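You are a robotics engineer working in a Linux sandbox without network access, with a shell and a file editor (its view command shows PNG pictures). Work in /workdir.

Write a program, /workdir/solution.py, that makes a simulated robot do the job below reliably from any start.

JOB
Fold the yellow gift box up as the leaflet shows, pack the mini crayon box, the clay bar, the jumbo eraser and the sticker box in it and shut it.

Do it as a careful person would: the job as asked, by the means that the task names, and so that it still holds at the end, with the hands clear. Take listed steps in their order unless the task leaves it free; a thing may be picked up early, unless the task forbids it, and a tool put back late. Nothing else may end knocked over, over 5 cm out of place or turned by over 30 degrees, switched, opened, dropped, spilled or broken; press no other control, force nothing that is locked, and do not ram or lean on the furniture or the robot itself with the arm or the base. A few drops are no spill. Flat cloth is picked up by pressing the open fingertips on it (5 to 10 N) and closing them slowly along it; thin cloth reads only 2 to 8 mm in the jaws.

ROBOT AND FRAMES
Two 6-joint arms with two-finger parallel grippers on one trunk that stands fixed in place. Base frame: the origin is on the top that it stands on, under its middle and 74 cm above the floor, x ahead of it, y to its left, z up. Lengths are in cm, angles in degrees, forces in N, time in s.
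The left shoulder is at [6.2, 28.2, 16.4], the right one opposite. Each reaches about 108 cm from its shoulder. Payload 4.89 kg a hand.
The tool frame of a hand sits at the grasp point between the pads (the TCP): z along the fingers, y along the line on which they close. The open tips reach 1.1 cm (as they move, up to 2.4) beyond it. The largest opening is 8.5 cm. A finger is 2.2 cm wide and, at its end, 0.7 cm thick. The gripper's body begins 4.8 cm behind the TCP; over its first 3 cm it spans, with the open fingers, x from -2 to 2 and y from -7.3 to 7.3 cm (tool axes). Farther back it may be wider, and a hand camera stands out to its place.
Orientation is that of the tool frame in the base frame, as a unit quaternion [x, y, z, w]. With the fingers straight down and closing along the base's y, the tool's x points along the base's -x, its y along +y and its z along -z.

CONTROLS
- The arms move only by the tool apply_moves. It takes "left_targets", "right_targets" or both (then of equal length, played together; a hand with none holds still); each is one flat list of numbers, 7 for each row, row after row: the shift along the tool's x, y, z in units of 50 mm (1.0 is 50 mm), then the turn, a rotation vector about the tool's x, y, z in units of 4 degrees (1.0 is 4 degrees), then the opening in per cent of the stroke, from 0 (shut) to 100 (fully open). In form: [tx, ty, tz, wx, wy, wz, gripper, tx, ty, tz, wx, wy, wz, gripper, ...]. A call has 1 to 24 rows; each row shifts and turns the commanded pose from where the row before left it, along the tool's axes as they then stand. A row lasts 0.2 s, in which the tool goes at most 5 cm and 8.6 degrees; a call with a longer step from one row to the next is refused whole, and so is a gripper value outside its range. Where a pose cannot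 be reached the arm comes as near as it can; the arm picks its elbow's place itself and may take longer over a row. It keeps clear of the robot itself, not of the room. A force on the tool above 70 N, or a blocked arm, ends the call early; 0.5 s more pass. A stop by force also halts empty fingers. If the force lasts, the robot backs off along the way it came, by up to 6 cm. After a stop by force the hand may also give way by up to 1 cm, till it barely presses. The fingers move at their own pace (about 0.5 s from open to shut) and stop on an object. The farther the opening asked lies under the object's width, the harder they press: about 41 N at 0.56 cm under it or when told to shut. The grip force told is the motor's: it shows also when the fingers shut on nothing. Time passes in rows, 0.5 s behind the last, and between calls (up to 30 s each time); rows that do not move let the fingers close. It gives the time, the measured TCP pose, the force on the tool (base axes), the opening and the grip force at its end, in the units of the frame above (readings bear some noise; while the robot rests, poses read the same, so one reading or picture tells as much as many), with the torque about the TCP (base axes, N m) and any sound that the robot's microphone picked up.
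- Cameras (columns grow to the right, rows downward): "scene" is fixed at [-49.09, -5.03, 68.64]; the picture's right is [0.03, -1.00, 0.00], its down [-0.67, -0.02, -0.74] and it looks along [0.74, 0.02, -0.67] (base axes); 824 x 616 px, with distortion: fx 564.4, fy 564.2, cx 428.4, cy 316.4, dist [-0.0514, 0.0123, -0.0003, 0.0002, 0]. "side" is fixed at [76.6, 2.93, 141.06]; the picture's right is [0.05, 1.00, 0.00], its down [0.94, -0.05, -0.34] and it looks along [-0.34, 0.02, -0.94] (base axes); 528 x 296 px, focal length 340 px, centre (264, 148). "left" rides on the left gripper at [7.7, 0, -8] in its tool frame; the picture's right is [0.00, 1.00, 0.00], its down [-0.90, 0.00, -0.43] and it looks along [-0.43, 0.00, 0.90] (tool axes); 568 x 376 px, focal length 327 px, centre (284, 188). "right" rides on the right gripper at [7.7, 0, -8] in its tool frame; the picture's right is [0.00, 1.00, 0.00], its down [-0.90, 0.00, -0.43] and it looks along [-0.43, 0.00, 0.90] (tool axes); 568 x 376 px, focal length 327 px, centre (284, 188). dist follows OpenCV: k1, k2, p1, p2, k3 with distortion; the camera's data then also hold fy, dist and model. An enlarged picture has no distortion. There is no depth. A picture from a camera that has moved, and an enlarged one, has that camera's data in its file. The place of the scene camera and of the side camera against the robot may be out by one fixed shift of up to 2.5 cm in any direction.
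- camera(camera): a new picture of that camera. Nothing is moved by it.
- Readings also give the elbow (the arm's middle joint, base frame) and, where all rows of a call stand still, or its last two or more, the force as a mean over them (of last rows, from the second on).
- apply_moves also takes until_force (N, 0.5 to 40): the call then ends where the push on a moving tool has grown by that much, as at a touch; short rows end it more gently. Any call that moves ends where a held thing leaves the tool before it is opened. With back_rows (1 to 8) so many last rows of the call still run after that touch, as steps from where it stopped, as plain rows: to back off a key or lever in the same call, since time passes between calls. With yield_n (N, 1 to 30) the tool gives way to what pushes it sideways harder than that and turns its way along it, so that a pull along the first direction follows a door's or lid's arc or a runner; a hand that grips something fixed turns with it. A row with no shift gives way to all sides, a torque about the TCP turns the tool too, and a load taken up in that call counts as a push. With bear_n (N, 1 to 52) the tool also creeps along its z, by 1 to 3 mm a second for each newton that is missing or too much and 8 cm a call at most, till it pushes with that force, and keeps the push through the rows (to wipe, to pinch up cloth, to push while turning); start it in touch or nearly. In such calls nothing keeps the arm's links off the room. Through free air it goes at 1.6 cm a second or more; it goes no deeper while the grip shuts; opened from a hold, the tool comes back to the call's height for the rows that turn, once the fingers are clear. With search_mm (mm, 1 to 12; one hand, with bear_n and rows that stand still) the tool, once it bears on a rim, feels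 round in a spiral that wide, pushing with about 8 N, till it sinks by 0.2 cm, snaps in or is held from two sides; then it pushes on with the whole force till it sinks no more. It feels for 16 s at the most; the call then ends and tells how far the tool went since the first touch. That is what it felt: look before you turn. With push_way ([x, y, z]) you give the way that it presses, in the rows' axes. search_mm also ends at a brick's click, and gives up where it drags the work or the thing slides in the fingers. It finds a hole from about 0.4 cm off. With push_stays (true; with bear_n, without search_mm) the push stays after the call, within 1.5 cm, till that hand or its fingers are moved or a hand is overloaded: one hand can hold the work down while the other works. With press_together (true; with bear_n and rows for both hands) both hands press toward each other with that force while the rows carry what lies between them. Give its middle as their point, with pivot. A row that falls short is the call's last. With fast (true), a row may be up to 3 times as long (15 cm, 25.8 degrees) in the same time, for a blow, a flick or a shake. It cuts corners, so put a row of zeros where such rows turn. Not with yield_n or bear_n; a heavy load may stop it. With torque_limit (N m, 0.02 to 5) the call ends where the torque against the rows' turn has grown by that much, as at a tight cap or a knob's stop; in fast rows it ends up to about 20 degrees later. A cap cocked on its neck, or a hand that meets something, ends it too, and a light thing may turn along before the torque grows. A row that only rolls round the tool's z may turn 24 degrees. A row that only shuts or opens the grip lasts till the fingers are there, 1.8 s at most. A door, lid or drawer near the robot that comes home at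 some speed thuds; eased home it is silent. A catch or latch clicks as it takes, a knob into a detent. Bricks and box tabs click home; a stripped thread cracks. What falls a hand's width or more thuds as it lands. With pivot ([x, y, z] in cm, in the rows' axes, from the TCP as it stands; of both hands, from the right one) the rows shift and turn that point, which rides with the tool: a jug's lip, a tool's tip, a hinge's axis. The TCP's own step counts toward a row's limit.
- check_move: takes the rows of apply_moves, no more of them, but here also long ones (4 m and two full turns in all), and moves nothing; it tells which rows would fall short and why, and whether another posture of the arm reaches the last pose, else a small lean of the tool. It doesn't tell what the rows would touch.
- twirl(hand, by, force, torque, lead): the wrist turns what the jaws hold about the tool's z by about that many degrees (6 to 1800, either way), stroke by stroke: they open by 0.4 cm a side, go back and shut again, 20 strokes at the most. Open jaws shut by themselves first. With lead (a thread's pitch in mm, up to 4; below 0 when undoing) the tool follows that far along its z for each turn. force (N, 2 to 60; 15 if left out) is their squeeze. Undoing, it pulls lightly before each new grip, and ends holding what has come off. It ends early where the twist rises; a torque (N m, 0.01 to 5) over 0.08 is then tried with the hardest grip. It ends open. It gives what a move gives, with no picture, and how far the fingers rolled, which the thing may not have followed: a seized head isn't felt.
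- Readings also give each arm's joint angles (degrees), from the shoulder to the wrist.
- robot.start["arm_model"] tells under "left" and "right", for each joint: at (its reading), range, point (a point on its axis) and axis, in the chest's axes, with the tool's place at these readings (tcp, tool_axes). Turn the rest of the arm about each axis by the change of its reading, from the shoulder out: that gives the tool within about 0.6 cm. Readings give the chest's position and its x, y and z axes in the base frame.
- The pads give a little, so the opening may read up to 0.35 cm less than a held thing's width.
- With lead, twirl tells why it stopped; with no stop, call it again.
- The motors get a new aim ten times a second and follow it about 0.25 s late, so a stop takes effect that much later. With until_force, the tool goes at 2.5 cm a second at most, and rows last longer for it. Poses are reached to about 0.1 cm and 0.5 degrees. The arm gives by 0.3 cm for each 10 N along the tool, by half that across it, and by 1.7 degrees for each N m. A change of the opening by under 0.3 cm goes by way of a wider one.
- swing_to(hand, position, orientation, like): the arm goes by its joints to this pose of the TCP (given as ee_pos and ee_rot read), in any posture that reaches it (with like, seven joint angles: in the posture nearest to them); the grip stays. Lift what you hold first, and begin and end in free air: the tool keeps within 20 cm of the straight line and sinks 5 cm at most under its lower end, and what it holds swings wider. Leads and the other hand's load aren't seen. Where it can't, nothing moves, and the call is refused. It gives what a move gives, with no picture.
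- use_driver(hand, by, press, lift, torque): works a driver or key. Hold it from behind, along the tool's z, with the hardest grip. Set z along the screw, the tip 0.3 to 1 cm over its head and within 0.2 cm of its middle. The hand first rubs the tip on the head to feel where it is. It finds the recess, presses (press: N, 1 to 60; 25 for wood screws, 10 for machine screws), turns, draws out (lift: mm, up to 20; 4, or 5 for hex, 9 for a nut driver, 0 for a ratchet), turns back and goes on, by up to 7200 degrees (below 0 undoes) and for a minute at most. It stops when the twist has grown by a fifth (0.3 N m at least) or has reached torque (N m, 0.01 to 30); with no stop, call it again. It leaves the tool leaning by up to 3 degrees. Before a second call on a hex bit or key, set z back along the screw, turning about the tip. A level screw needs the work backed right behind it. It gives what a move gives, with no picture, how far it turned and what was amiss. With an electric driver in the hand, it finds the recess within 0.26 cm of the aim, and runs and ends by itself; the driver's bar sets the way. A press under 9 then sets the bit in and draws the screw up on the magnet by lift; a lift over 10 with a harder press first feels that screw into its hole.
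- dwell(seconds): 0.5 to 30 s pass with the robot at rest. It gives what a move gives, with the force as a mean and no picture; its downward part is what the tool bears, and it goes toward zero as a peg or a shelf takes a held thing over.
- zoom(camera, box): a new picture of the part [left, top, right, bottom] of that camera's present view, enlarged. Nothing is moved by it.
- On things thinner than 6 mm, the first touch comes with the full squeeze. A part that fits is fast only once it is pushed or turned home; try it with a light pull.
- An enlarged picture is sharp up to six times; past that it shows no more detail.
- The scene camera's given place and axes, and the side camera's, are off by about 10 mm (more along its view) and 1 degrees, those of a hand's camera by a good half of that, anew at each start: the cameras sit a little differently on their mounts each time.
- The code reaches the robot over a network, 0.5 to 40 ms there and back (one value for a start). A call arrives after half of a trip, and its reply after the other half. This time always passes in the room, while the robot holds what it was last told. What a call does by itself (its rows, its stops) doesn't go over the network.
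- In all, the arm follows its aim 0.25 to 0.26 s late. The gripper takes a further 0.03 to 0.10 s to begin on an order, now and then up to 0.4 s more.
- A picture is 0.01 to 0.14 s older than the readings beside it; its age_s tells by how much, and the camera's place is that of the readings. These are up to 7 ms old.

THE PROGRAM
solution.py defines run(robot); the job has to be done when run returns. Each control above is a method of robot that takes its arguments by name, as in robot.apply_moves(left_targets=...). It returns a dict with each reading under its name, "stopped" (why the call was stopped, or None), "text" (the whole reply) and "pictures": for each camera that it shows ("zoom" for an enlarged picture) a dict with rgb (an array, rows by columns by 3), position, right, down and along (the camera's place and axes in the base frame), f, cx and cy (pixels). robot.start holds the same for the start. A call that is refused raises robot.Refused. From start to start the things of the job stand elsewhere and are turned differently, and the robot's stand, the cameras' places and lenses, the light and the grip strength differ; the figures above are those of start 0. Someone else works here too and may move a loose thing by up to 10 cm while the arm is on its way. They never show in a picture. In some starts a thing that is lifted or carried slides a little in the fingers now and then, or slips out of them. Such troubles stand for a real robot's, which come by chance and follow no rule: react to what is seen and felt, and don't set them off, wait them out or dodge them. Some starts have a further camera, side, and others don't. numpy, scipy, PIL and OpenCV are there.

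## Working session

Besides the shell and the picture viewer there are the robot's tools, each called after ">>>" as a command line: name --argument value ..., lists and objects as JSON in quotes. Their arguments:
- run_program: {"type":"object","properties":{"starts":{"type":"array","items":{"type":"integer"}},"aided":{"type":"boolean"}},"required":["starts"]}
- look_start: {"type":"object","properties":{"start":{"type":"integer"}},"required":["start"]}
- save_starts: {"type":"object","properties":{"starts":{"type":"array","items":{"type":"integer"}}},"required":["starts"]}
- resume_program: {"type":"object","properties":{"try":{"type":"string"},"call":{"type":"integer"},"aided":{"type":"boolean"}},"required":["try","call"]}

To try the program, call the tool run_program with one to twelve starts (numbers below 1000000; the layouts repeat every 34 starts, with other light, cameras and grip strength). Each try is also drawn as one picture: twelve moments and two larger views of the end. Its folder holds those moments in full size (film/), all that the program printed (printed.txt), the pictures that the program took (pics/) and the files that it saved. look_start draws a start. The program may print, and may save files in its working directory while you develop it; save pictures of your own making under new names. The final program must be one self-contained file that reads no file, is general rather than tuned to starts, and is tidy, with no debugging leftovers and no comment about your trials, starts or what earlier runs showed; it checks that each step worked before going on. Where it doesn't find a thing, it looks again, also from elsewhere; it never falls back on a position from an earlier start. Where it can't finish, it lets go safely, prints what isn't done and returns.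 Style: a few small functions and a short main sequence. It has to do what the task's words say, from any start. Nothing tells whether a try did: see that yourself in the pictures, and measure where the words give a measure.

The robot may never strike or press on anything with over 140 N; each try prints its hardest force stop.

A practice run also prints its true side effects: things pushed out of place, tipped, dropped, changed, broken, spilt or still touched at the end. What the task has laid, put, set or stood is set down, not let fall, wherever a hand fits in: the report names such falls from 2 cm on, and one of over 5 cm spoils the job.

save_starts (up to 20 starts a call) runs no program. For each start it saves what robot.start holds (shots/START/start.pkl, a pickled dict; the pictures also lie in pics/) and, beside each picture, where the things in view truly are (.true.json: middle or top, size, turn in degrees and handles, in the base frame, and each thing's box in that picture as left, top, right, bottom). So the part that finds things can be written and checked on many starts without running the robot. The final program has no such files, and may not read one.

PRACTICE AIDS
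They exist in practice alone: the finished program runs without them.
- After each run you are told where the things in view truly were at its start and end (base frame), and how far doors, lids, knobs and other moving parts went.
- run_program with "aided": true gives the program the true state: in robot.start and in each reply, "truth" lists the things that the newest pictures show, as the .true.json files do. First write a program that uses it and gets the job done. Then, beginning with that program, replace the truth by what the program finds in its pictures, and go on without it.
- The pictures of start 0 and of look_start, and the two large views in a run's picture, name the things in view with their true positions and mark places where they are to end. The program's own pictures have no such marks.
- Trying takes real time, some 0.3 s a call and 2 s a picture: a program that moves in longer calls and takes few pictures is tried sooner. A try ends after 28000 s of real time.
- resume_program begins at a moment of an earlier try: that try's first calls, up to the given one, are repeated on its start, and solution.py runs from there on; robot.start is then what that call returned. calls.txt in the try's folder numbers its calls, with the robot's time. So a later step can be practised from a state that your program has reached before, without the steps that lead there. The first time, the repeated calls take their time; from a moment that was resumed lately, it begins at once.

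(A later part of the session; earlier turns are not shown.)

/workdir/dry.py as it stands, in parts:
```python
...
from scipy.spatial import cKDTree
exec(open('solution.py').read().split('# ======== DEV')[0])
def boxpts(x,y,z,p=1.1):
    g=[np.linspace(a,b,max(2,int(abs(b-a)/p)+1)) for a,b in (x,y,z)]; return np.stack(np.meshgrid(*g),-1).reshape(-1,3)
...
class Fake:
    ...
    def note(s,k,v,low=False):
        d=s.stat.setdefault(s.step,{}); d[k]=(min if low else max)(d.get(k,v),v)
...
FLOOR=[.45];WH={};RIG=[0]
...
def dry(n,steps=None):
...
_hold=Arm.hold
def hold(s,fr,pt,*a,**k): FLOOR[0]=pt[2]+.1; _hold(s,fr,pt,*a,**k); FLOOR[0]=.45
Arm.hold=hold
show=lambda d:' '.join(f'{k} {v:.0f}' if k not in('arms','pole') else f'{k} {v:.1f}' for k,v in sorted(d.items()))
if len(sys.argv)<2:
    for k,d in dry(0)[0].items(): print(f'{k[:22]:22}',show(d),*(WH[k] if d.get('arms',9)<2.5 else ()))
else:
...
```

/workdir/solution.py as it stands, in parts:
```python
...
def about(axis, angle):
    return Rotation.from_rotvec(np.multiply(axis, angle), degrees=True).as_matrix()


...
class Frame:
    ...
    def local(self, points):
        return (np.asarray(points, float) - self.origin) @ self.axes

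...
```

```bash
cd /workdir && python - <<'P'
s=open('dry.py').read()
s=s.replace("exec(open('solution.py').read().split('# ======== DEV')[0])","""import os
SRC=open('solution.py').read().split('# ======== DEV')[0]
if 'OLD' in os.environ: assert os.environ['OLD'] in SRC; SRC=SRC.replace(os.environ['OLD'],os.environ['NEW'])
exec(SRC)""")
s=s.replace("dry(0)[0].items()","dry(0,os.environ.get('ST','').split(',') if 'ST' in os.environ else None)[0].items()")
s=s.replace("def hold(s,fr,pt,*a,**k): FLOOR[0]=pt[2]+.1; _hold(s,fr,pt,*a,**k); FLOOR[0]=.45",
"""def hold(s,fr,pt,*a,**k):
    FLOOR[0]=pt[2]+.1; _hold(s,fr,pt,*a,**k); FLOOR[0]=.45
    if pt[2]<1 and RIG[0].box:
        Wl=np.vstack([boxpts((-12.2,6.8),(v,v),(0,5),.5) for v in (-8.65,8.65)] if pt[0]>-10 else [boxpts((-24.4,-14),(-8.2,-8.2),(0,4),.5),[[-7.15,0,0]]+boxpts((0,14.3),(-8.65,8.65),(0,5),1)@about([0,-1,0],41).T])
        s.robot.note('wall',cKDTree(Wl).query(fr.local(s.robot.geo[s.name][0]))[0].min(),1)""")
s=s.replace("('arms','pole') else","('arms','pole','wall','rq1') else")
open('dry.py','w').write(s)
P
t(){ echo "$2"; OLD="$1" NEW="$2" ST="$3" python dry.py | sed -E 's/(lq1|q3|q3lo|rows|self) -?[0-9]+ //g'; }
O='[-4.5, 1, .3], stance(0, -125, 28)'
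for n in '[-5.5, 1.5, .3], stance(0, -130, 30)' '[-5, 2, .3], stance(-40, -130, 33)' '[-5, 2, .3], stance(-45, -140, 35)' '[-5, 2, .3], stance(130, -140, 33)' '[-5, 2, .3], stance(-90, -135, 33)' '[-5, 1, .3], stance(-130, -130, 30)'; do t "$O" "$n" 'front ears,front wall,lock' > "/tmp/o_$RANDOM.txt" & done; wait; cat /tmp/o_*.txt; rm /tmp/o_*
O='[7, -2, 5.05], stance(90, 0, 20)'
for n in '[7, -5, 5.05], stance(90, -45, 30)' '[6.8, -5, 5.05], stance(90, -70, 30)' '[6.7, -6, 5.05], stance(90, -90, 30)' '[7, -5, 5.05], stance(60, -30, 35)'; do t "$O" "$n" 'back ears' > "/tmp/o_$RANDOM.txt" & done; wait; cat /tmp/o_*.txt; rm /tmp/o_*
O='[-16.5, -2.5, .3], stance(30, -60, 25)'
for n in '[-16.5, -3, .3], stance(30, -60, 28)' '[-16, -3.5, .3], stance(90, -60, 25)' '[-16.5, -3, .3], stance(90, -45, 25)' '[-16.5, -3, .3], stance(110, -60, 28)'; do t "$O" "$n" 'tuck' > "/tmp/o_$RANDOM.txt" & done; wait; cat /tmp/o_*.txt; rm /tmp/o_*;  ST='flap,side wall' python dry.py
```

```text
[-5, 2, .3], stance(130, -140, 33)
fold in the front ears arms 3.3 pole 11.2 q6 153 rq1 35.3 smax 75 wall 0.9
raise the front wall   arms 2.4 pole 13.8 q6 144 rq1 35.3 smax 53 wall 0.9 right [-6.  1. 11.] [-4.  1. 19.] 0.0 0.0
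lock the inner wall    arms 0.7 pole 13.8 q6 104 rq1 35.3 smax 59 wall 0.9 right [ 3. -4. 11.] [ 5. -4. 15.] 0.0 0.0
[-5, 1, .3], stance(-130, -130, 30)
fold in the front ears arms 0.4 pole 11.2 q6 153 rq1 31.6 smax 75 wall 2.1 left [5. 5. 3.] [ 0.  4. 13.] 0.0 0.0
raise the front wall   arms 0.1 pole 14.2 q6 153 rq1 31.6 smax 53 wall 2.1 right [-5.  1. 11.] [-1.  2. 19.] 0.0 0.0
lock the inner wall    arms -1.1 pole 14.4 q6 153 rq1 31.6 smax 59 wall 2.1 left [6. 3. 3.] [ 3.  3. 17.] 4.2 0.0
[-5, 2, .3], stance(-90, -135, 33)
fold in the front ears arms 3.6 pole 11.2 q6 153 rq1 34.5 smax 74 wall 2.3
raise the front wall   arms 1.7 pole 14.0 q6 144 rq1 34.5 smax 53 wall 2.3 right [-6.  2. 11.] [-3. -1. 19.] 0.0 0.0
lock the inner wall    arms 1.1 pole 14.0 q6 116 rq1 34.5 smax 59 wall 2.3 left [6. 3. 3.] [-2.  2. 10.] 0.0 0.0
[-5.5, 1.5, .3], stance(0, -130, 30)
fold in the front ears arms 2.5 pole 11.2 q6 153 rq1 31.7 smax 74 wall 1.5
raise the front wall   arms 1.2 pole 14.2 q6 144 rq1 31.7 smax 53 wall 1.5 left [ 6.  0. 10.] [-2. -2. 15.] 0.0 0.0
lock the inner wall    arms 1.6 pole 14.4 q6 102 rq1 31.7 smax 59 wall 1.5 right [ 4. -5. 11.] [ 5. -4. 12.] 0.0 0.0
[-5, 2, .3], stance(-40, -130, 33)
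fold in the front ears arms 3.8 pole 11.2 q6 153 rq1 31.6 smax 74 wall 1.6
raise the front wall   arms 2.3 pole 14.2 q6 144 rq1 31.6 smax 53 wall 1.6 right [-6.  1. 11.] [-3.  1. 19.] 0.0 0.0
lock the inner wall    arms 1.3 pole 14.4 q6 102 rq1 31.6 smax 59 wall 1.6 left [6. 3. 3.] [-2.  2. 10.] 0.0 0.0
[-5, 2, .3], stance(-45, -140, 35)
fold in the front ears arms 4.0 pole 11.2 q6 153 rq1 33.3 smax 74 wall 1.3
raise the front wall   arms 2.1 pole 14.2 q6 144 rq1 33.3 smax 53 wall 1.3 right [-5.  1. 11.] [-3.  0. 19.] 0.0 0.0
lock the inner wall    arms 1.7 pole 14.3 q6 102 rq1 33.3 smax 59 wall 1.3 right [ 4. -5. 11.] [ 4. -4. 13.] 0.0 0.0
[7, -5, 5.05], stance(60, -30, 35)
fold in the back ears  arms 1.8 pole 7.3 q6 100 rq1 21.4 smax 75 left [ -9. -13.  11.] [ -6. -19.  39.] 4.2 4.0
[6.8, -5, 5.05], stance(90, -70, 30)
fold in the back ears  arms -4.1 pole 7.3 q6 100 rq1 21.4 smax 75 left [ -9. -13.   4.] [ -6. -18.  30.] 4.2 4.2
[7, -5, 5.05], stance(90, -45, 30)
fold in the back ears  arms -1.0 pole 7.3 q6 100 rq1 21.4 smax 75 left [-4. -7. 14.] [ -2. -10.  33.] 4.2 4.2
[6.7, -6, 5.05], stance(90, -90, 30)
fold in the back ears  arms -7.6 pole 7.3 q6 100 rq1 21.4 smax 75 left [ -9. -13.   4.] [ -6. -18.  28.] 4.2 4.2
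[-16.5, -3, .3], stance(110, -60, 28)
fold the tuck          arms 2.3 pole 3.2 q6 120 rq1 30.0 smax 75 wall 1.3 left [-26.   4.   5.] [-15.   1.  13.] 0.0 0.0
[-16.5, -3, .3], stance(30, -60, 28)
fold the tuck          arms 2.3 pole 3.2 q6 120 rq1 30.0 smax 74 wall 0.2 left [-26.   4.   5.] [-15.   1.  11.] 0.0 0.0
[-16, -3.5, .3], stance(90, -60, 25)
fold the tuck          arms 2.2 pole 3.2 q6 120 rq1 30.0 smax 74 wall 1.3 left [-27.   4.   5.] [-15.   1.  14.] 0.0 0.0
[-16.5, -3, .3], stance(90, -45, 25)
fold the tuck          arms 0.8 pole 3.2 q6 120 rq1 30.0 smax 74 wall 0.9 left [-26.   4.   5.] [-15.   1.  14.] 0.0 0.0
raise the right side w arms 3.7 lq1 25 pole 16.5 q3 133 q3lo 92 q6 140 rows 193 rq1 24.4 self 9 smax 74 wall 0.1
raise the left side wa arms 2.9 lq1 28 pole 16.5 q3 136 q3lo 110 q6 101 rows 156 rq1 23.8 self 9 smax 58 wall 0.8
fold the right flap of arms 3.2 lq1 40 pole 14.1 q3 149 q3lo 109 q6 103 rows 179 rq1 32.3 self 9 smax 58 wall 0.6
fold the left flap of  arms 3.2 lq1 42 pole 13.5 q3 150 q3lo 109 q6 123 rows 180 rq1 30.0 self 9 smax 58 wall 0.6
```

```bash
cd /workdir && ls && wc -l src/*.py
```

```text
cmrows.pkl
col.py
dev.py
dry.py
ed.py
fitcol.py
kin.py
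lay.py
leaf.py
lf.pkl
lf.py
lf2.py
lf3.py
lg.sh
lib.py
lib0.py
lib_aided.py
mk.sh
mont.py
o1.py
o2.py
o3.py
o4.py
pics
res.sh
runs
shots
sm.sh
solution.py
src
src_044
src_052
src_054
src_057
src_063
src_064
src_067
start0
survey.py
t1.py
t2.py
t3.py
t4.py
t_q1.py
t_roll.py
t_settle.py
t_side.py
tr.py
util.py
vt.py
  225 src/a_base.py
  206 src/b_vision.py
  374 src/c_moves.py
  162 src/d_pack.py
  967 total
```

```bash
cd /workdir && cat src/a_base.py
```

```text
"""Fold the flat gift box as its leaflet shows, pack the four goods and shut it.

Lengths are in cm and angles in degrees. In the box's own frame u points from the
middle of the base panel to the front wall, v to the left of that and z up.
"""
import re
from collections import namedtuple
from contextlib import suppress
from functools import partial

import cv2
import numpy as np
from scipy.optimize import least_squares
from scipy.spatial.transform import Rotation

UP = np.array([0.0, 0.0, 1.0])
STROKE = 8.5
GIVE = .03  # cm for each newton along the tool


class Trouble(Exception):
    """A step did not work."""


def need(condition, complaint):
    if not condition:
        raise Trouble(complaint)


# ---------------------------------------------------------------- geometry

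def unit(angle):
    return np.array([np.cos(np.radians(angle)), np.sin(np.radians(angle)), 0.0])


def wrap(angle, middle=0.0, period=360.0):
    return (angle - middle + period / 2) % period - period / 2 + middle


def about(axis, angle):
    return Rotation.from_rotvec(np.multiply(axis, angle), degrees=True).as_matrix()


def stance(yaw, towards=0.0, lean=0.0):
    """Fingers down, camera on the side opposite to yaw, wrist leaning towards a direction."""
    return about(unit(towards + 90), lean) @ about(UP, yaw) @ np.diag([-1.0, 1.0, -1.0])


def yaw_and_lean(rotation):
    """The inverse of stance, with the lean as a rotation vector."""
    axis = np.cross(UP, -rotation[:, 2])
    lean = axis / (np.linalg.norm(axis) + 1e-12) * np.degrees(np.arccos(np.clip(-rotation[2, 2], -1, 1)))
    back = -(about(lean, -1) @ rotation)[:, 0]
    return np.degrees(np.arctan2(back[1], back[0])), lean


def tip_length(opening):
    """How far the fingertips reach beyond the TCP."""
    return np.interp(opening / STROKE, [0, .15, .3, .5, .75, 1], [2.39, 2.45, 2.4, 2.22, 1.79, 1.1])


def lowest_corner(rotation):
    """The point of the shut fingertips that touches a level face first, in tool axes."""
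    drop = -rotation[2, :2]
    return np.sign(drop) * (abs(drop) > .02) * [1.1, .42]


def clear_of_leaflet(position, rotation):
    """The nearest place for the right hand at which its shoulder, swinging backwards, spares the leaflet."""
    wrist = position - rotation[:, 2] * 24.2 - [6, -42, 0]
    return position - unit(120) * max(wrist @ unit(120) - 13.4, 0)


class Frame:
    """Where a thing lies on the table."""

    def __init__(self, x, y, angle):
        self.pose = np.array([x, y, angle], float)
        self.origin, self.angle, self.axes = np.array([x, y, 0.0]), angle, about(UP, angle)

    def world(self, points):
        return self.origin + np.asarray(points, float) @ self.axes.T

    def local(self, points):
        return (np.asarray(points, float) - self.origin) @ self.axes

    def towards(self, other):
        """The frames on the way to another one."""
        return [Frame(*pose) for pose in np.linspace(self.pose, other.pose, 10)]

    def reach(self, point, rotation, opening=0.0, spot=(0, 0)):
        """The waypoint that puts a spot of the fingertips (tool x, y) on a point of this frame."""
        rotation = self.axes @ rotation
        return self.world(point) - rotation @ [*spot, tip_length(opening)], rotation, opening


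# ---------------------------------------------------------------- arms

class Arm:
    """One arm. A waypoint is (TCP position, rotation matrix, opening)."""

    def __init__(self, robot, name, middle_yaw, rest):
        self.robot, self.name, self.middle_yaw, self.rest_pose = robot, name, middle_yaw, rest
        self.reply = robot.start
        self.aim = (*self.pose(), min(STROKE, self.gap()))
        self.headroom, self.heard, self.holding = 9.0, '', False

    def pose(self):
        return (np.array(self.reply[self.name + '_ee_pos']),
                Rotation.from_quat(self.reply[self.name + '_ee_rot']).as_matrix())

    def force(self):
        return np.array(self.reply[self.name + '_ft_force'])

    def gap(self):
        return self.reply[self.name + '_finger_gap']

    def tip(self, spot=(0, 0)):
        position, rotation = self.pose()
        return position + rotation @ [*spot, tip_length(self.aim[2])]

    def rows(self, path, step, turn):
        """Cut a path into rows for apply_moves, each with the waypoint at which it ends."""
        position, rotation, _ = self.aim
        for goal, facing, opening in path:
            swing = Rotation.from_matrix(rotation.T @ facing).as_rotvec(degrees=True)
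            count = int(np.ceil(max(np.linalg.norm(goal - position) / step, np.linalg.norm(swing) / turn, 1e-3)))
            shift, swing = (goal - position) / count, swing / count
            for _ in range(count):
                row = [*(rotation.T @ shift / 5), *(swing / 4), np.clip(opening / STROKE * 100, 0, 100)]
                position, rotation = position + shift, rotation @ about(swing, 1)
                yield row, (position, rotation, opening)

    def follow(self, path, step=4.5, turn=8.0, **options):
        """Go along the waypoints. With until_force, tells whether the hand touched something."""
        rows = list(self.rows(path, step, turn))
        for first in range(0, len(rows), 24):
            batch = rows[first:first + 24]
            targets = [float(number) for row, _ in batch for number in row]
            self.reply = self.robot.apply_moves(**{self.name + '_targets': targets}, **options)
            self.aim = batch[-1][1]
            self.heard += str(self.reply.get('heard', ''))
            short = 'out of reach' in self.reply['text']
            free = first + 24 >= len(rows) and np.linalg.norm(self.force()) < 1.6
            if free or short or self.reply['stopped'] or 'bear_n' in options:
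                self.aim = (*self.pose(), self.aim[2])
            need(not short, f'the {self.name} arm cannot reach its pose')
            if 'left the tool' in str(self.reply['stopped']) and not self.holding:  # card slid off a finger
                done = first + int(re.search(r'row (\d+)', self.reply['stopped'])[1])
                return self.follow([waypoint for _, waypoint in rows[done:]], step, turn, **options)
            if self.reply['stopped']:
                need('until_force' in options, f'the {self.name} hand was stopped ({self.reply["stopped"]})')
                return True
        return False

    def shift(self, by, **options):
        return self.follow([(self.aim[0] + by, *self.aim[1:])], **options)

    def grip(self, opening):
        self.holding = False
        self.follow([(*self.aim[:2], opening)] * 2)

    def check_hold(self, name, thinnest, thickest):
        self.holding = thinnest < self.gap() < thickest
        need(self.holding, f'the {name} is not in the jaws')

    def wait(self, seconds):
        self.reply = self.robot.dwell(seconds=seconds)

    def allow_for_load(self):
        """The arm gives under a load, so its aim lies that much lower than the hand."""
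        self.aim = (self.pose()[0] - UP * self.force()[2] * GIVE, *self.aim[1:])

    def rise(self, further=0.0):
        lift = self.headroom + further - self.tip()[2]
        if lift > .3:
            self.shift(UP * lift)

    def travel(self, waypoint):
        """A straight move through free air, with the wrist turning the way its joint allows."""
        (yaw0, lean0), (yaw1, lean1) = yaw_and_lean(self.aim[1]), yaw_and_lean(waypoint[1])
        yaw0, yaw1 = wrap(yaw0, self.middle_yaw), wrap(yaw1, self.middle_yaw)
        start, way = self.aim[0], waypoint[0] - self.aim[0]
        count = int(np.ceil(max(np.hypot(yaw1 - yaw0, np.linalg.norm(lean1 - lean0)) / 7.5, np.linalg.norm(way) / 4.4, 1)))
        self.follow([(start + way * t, about(lean0 + (lean1 - lean0) * t, 1) @ stance(yaw0 + (yaw1 - yaw0) * t),
                      waypoint[2]) for t in np.arange(1, count + 1) / count])

    def approach(self, waypoint):
        """Rise, pass over everything and come straight down on the waypoint, slowly at the end for accuracy."""
        position, rotation, opening = waypoint
        self.rise()
        self.travel((position + UP * max(0, self.headroom + 2.4 - position[2]), rotation, opening))
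        self.follow([(position + UP * above, rotation, opening) for above in (2, 1.5, 1, .6, .3, 0)], step=3)

    def turn_elbow_up(self):
        """An arm that faces backwards with its elbow down stands up, turns about its foot and bends forwards."""
        side, facing = 1 if self.name == 'left' else -1, self.reply[self.name + '_joint angles'][0]
        for turn, shoulder, elbow in ((facing, -25, 50), (0, -25, 50), (0, 0, 90)) if facing < -80 else ():
            up, ahead, _ = 42.5 * unit(shoulder) + 39.2 * unit(shoulder + elbow)
            position = [6, side * 42, up - 7.8] + about(UP, -side * turn) @ [ahead + 10, -side * 13.4, 0]
            self.reply = self.robot.swing_to(hand=self.name, position=position.tolist(), orientation=[0, 1, 0, 0],
                                             like=[turn, shoulder, 0, elbow, shoulder + elbow, 90, turn])
            self.aim = (*self.pose(), self.aim[2])

    def rest(self):
        self.rise()
        if np.linalg.norm(self.aim[0] - self.rest_pose[0]) > 1:
            self.travel(self.rest_pose)

    def let_go(self):
        self.holding = False
        if self.gap() > self.aim[2] + .15:
            self.grip(self.gap() + 2)
        self.rise(5)

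    def bear(self, newtons, stay=True):
        self.follow([self.aim] * 4, bear_n=newtons, push_stays=stay, push_way=list(self.aim[1].T @ -UP))

    def hold(self, frame, point, rotation, newtons, spot=None, stay=True):
        """Press the shut fingertips on a point and keep them there."""
        spot = lowest_corner(rotation) if spot is None else spot
        self.approach(frame.reach(np.add(point, UP * .8), rotation, 0, spot))
        self.shift(UP * -1.7, step=.25, until_force=2)
        self.bear(newtons, stay)
        need(abs(self.tip(spot)[2] - point[2]) < .6, f'the {self.name} hand did not come to bear on the card')
```

```bash
cd /workdir && cat src/b_vision.py
```

```text
# ---------------------------------------------------------------- shapes and colours

def mirrored(half):
    return np.array(half + [(u, -v) for u, v in reversed(half)], float)


def oblong(length, width):
    return mirrored([(length / 2, width / 2), (-length / 2, width / 2)])


class Shape:
    """An anticlockwise outline at one height, and points with normals on those sides of it that show."""

    def __init__(self, name, outline, height, colour, shows=lambda u, v: True):
        self.name, self.outline, self.height, self.colour = name, outline, height, colour
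        points, normals = [], []
        for a, b in zip(outline, np.roll(outline, -1, axis=0)):
            length = np.linalg.norm(b - a)
            if shows(*(a + b) / 2):
                for along in np.arange(.6, length - .59, .6):
                    points.append([*(a + (b - a) * along / length), height])
                    normals.append([(b - a)[1] / length, (a - b)[0] / length, 0])
        self.points, self.normals = np.array(points), np.array(normals)


def yellow(rgb):
    """Above zero on the card."""
    return (np.minimum(rgb[..., 0], rgb[..., 1]) - rgb[..., 2]) / (rgb.sum(-1) + 20) - .16


def blue(rgb):
    """Above zero on the tray."""
    return (rgb[..., 2] - rgb[..., 0]) / (rgb.sum(-1) + 20) - .055


INNER_WALL_EDGE = [(17.4, 8.05), (12.6, 8.3)]
SIDE_EDGE = [(12.9, 8.85), (12.9, 12.2), (11.2, 13.25), (6.9, 13.25), (6.8, 13.45),
             (-6.8, 13.45), (-6.9, 13.25), (-10.4, 13.25), (-12.3, 12.15), (-12.3, 8.85)]
LID_EDGE = [(-12.5, 8.3), (-13.1, 9.6), (-14.6, 10.9), (-16.8, 12.1), (-22.95, 12.1), (-24.4, 8.3),
            (-25.2, 8.3), (-25.2, 7.6), (-29.15, 6.5)]
BLANK = Shape('flat box', mirrored(INNER_WALL_EDGE + SIDE_EDGE + LID_EDGE), .3, yellow)
STRIP = Shape('box', BLANK.outline, .3, yellow, lambda u, v: not -12.6 < u < 14)
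LID = Shape('lid', BLANK.outline, .3, yellow, lambda u, v: u < -12.6)
RIM = Shape('open box', oblong(14.6, 17.1), 5.0, yellow, lambda u, v: u > -1)
SHUT = Shape('shut box', oblong(14.6, 17.1), 5.1, yellow)
TRAY = Shape('tray', oblong(20, 17), 1.2, blue)

Good = namedtuple('Good', 'name length width hues place')
GOODS = [Good('mini crayon box', 6.0, 4.5, (105, 165), (-3.0, 2.2)),
         Good('clay bar', 5.5, 3.2, (3, 30), (-3.2, -3.6)),
         Good('jumbo eraser', 4.2, 2.6, (312, 355), (2.7, 2.8)),
         Good('sticker box', 4.5, 4.0, (245, 300), (2.6, -3.0))]
TABLE_TINT = np.array([.95, 1, .905])
FINGERS_IN_PICTURE = np.array([(228, 212), (340, 212), (355, 285), (425, 285), (530, 376), (38, 376), (143, 285), (213, 285)])


# ---------------------------------------------------------------- seeing

class View:
    """One picture of a hand camera. A mounting error is three shifts, three turns and a change of focal length."""

    def __init__(self, picture, balance):
        self.picture = picture
        self.rgb = np.float32(picture['rgb'] * balance)
        cv2.fillPoly(self.rgb, [FINGERS_IN_PICTURE], (0, 0, 0))

    def camera(self, error):
        axes = np.array([self.picture[name] for name in ('right', 'down', 'along')], float).T
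        return (self.picture['position'] + axes @ error[:3], axes @ about(error[3:6], 1),
                self.picture['f'] * (1 + error[6]), np.array([self.picture['cx'], self.picture['cy']]))

    def pixels(self, points, error):
        position, axes, focal, centre = self.camera(error)
        rays = (points - position) @ axes
        return centre + focal * rays[..., :2] / np.maximum(rays[..., 2:], 1e-3)

    def ground(self, pixels, height, error):
        position, axes, focal, centre = self.camera(error)
        rays = np.c_[(pixels - centre) / focal, np.ones(len(pixels))] @ axes.T
        return position + rays * (height - position[2]) / rays[:, 2:]

    def colours(self, points, error):
        """The colours at a two-dimensional array of points; black where they are not in view."""
        pixels = (self.pixels(points, error) - .5).astype(np.float32)
        return cv2.remap(self.rgb, pixels[..., 0], pixels[..., 1], cv2.INTER_LINEAR)


def grid(centre, radius, height, pitch):
    steps = np.arange(-radius, radius + pitch / 2, pitch)
    x, y = np.meshgrid(centre[0] + steps, centre[1] + steps)
    return np.dstack([x, y, np.full_like(x, height)])


class Eye:
    """The right hand's camera. It learns its mounting error from the flat things of known size that it sees."""

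    SPREAD = np.array([.5, .5, .5, .5, .5, .5, .005])

    def __init__(self, arm):
        self.arm, self.error, self.balance, self.sightings, self.view = arm, np.zeros(7), np.ones(3), [], None

    def look(self, x, y, height, yaw, tilt):
        """A picture from a camera position. At a tilt of 25 it looks straight down; less shows more behind the fingers."""
        rotation = stance(yaw, yaw, tilt)
        position = np.array([x, y, height]) - rotation @ [7.7, 0, -8]
        self.arm.rise()
        self.arm.travel((clear_of_leaflet(position, rotation), rotation, 0))
        self.arm.wait(.5)
        self.view = View(self.arm.robot.camera(camera=self.arm.name)['pictures'][self.arm.name], self.balance)
        return self.view

    def balance_on_table(self):
        """Take out the colour cast by the table, which fills most of the space between the arms."""
        rgb = self.view.colours(grid((22, -10), 18, 0, 1), self.error)
        rgb = rgb[rgb[..., 1] > 30]
        self.balance = self.balance * TABLE_TINT / np.median(rgb / rgb[:, 1:2], axis=0)

    def search(self, view, shape, angles):
        """The rough frame in which most of a shape's sides have its colour within and none without, or None."""
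        pitch, half = .5, int(np.linalg.norm(shape.outline, axis=1).max() + 3) * 2
        centre = view.ground(np.array([[view.picture['cx'], view.picture['cy']]]), 0, self.error)[0]
        points = grid(centre, 28 + half * pitch, shape.height, pitch)
        rgb = view.colours(points, self.error)
        votes = np.float32(np.where(shape.colour(rgb) > 0, 1, -1) * (rgb.max(-1) > 30))
        best = (.25, None)
        for angle in angles:
            pattern = np.zeros((2 * half + 1,) * 2, np.float32)
            for off in (-2, -1.5, -1, -.5, .5, 1, 1.5, 2):
                column, row, _ = np.int32(np.round(Frame(0, 0, angle).world(shape.points + off * shape.normals) / pitch)).T
                np.add.at(pattern, (row + half, column + half), -np.sign(off) / len(row) / 8)
            _, score, _, (column, row) = cv2.minMaxLoc(cv2.matchTemplate(votes, pattern, cv2.TM_CCORR))
            if score > best[0]:
                best = (score, Frame(*points[row + half, column + half, :2], angle))
        return best[1]

    def edges(self, view, shape, frame, span):
        """Where the shape's sides really are in the picture: the indices of its points, and their pixels."""
        offsets = np.arange(-span - .5, span + .51, .05)
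        lines = frame.world(shape.points[:, None] + offsets[:, None] * shape.normals[:, None])
        rgb = view.colours(lines, self.error)
        level, light = shape.colour(rgb), rgb.sum(-1)
        found, places = [], []
        for i in range(len(lines)):
            steps = [k for k in range(10, len(offsets) - 11) if level[i, k] > 0 >= level[i, k + 1]
                     and level[i, k - 10:k].min() > 0 > level[i, k + 2:k + 11].max()
                     and light[i, k + 10] > .6 * light[i, k - 10]]
            if steps:
                k = min(steps, key=lambda k: abs(offsets[k]))
                found.append(i)
                places.append(lines[i, k] + (lines[i, k + 1] - lines[i, k]) * level[i, k] / (level[i, k] - level[i, k + 1]))
        return found, view.pixels(np.reshape(places, (-1, 3)), self.error)

    @staticmethod
    def misfit(sighting, pose, error):
        shape, traces = sighting
        return np.concatenate([((Frame(*pose).local(view.ground(pixels, shape.height, error)) - shape.points[found])
                                * shape.normals[found]).sum(1) for view, found, pixels in traces]) / .15

    def fit(self, views, shape, frame, learn=False):
        """The exact frame of a shape from a rough one, or None if it is not there."""
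        for span in (1.6, .8, .4):
            sighting = (shape, [(view, *self.edges(view, shape, frame, span)) for view in views])
            if sum(len(found) for _, found, _ in sighting[1]) < .35 * len(shape.points):
                return None
            known = (self.sightings if learn else []) + [(sighting, frame.pose)]
            before, spread = (np.zeros(7), self.SPREAD) if learn else (self.error, self.SPREAD * 1e-3)

            def residuals(x):
                misfits = [self.misfit(seen, pose, before + x[:7] * spread)
                           for (seen, _), pose in zip(known, x[7:].reshape(-1, 3))]
                return np.concatenate([x[:7], *(.5 * m / (1 + m * m) ** .25 for m in misfits)])

            x = least_squares(residuals, np.r_[(self.error - before) / spread, np.ravel([pose for _, pose in known])]).x
            self.error, frame = before + x[:7] * spread, Frame(*x[-3:])
        if learn:
            self.sightings = self.sightings[-3:] + [(sighting, frame.pose)]
        return frame

    def find(self, shape, angles, *places, tilt=20, learn=False):
        """The frame of a shape as seen from these camera places, or else from others near them."""
        for detour in ([0, 0, 0, 0], [3, -4, 7, 0], [7, 2, 4, 20]):
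            views = [self.look(*np.add(place, detour), tilt) for place in places]
            frame = self.search(views[0], shape, angles)
            frame = frame and self.fit(views, shape, frame, learn)
            if frame:
                return frame
        raise Trouble(f'the {shape.name} is not to be seen')

    def sees_card(self, frame, *points):
        """Whether the last picture shows card at any of these points."""
        return (yellow(self.view.colours(frame.world([points]), self.error)) > 0).any()

    def spot(self, good):
        """The frame of one of the goods, if the last picture shows all of its top."""
        points = grid(self.view.picture['position'], 22, 1.4, .1)
        hue, saturation, light = cv2.split(cv2.cvtColor(self.view.colours(points, self.error), cv2.COLOR_RGB2HSV))
        mask = np.uint8((good.hues[0] < hue) & (hue < good.hues[1]) & (saturation > .2) & (light > 25))
        mask = cv2.morphologyEx(mask, cv2.MORPH_OPEN, np.ones((3, 3)))
        for contour in cv2.findContours(mask, cv2.RETR_EXTERNAL, cv2.CHAIN_APPROX_SIMPLE)[0]:
            (x, y), size, angle = cv2.minAreaRect(np.float32(points[contour[:, 0, 1], contour[:, 0, 0], :2]))
            excess = np.sort(size) - [good.width, good.length]
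            if -.5 < excess.min() and excess.max() < .9:
                return Frame(x, y, angle + 90 * (size[0] < size[1]))
        return None
```

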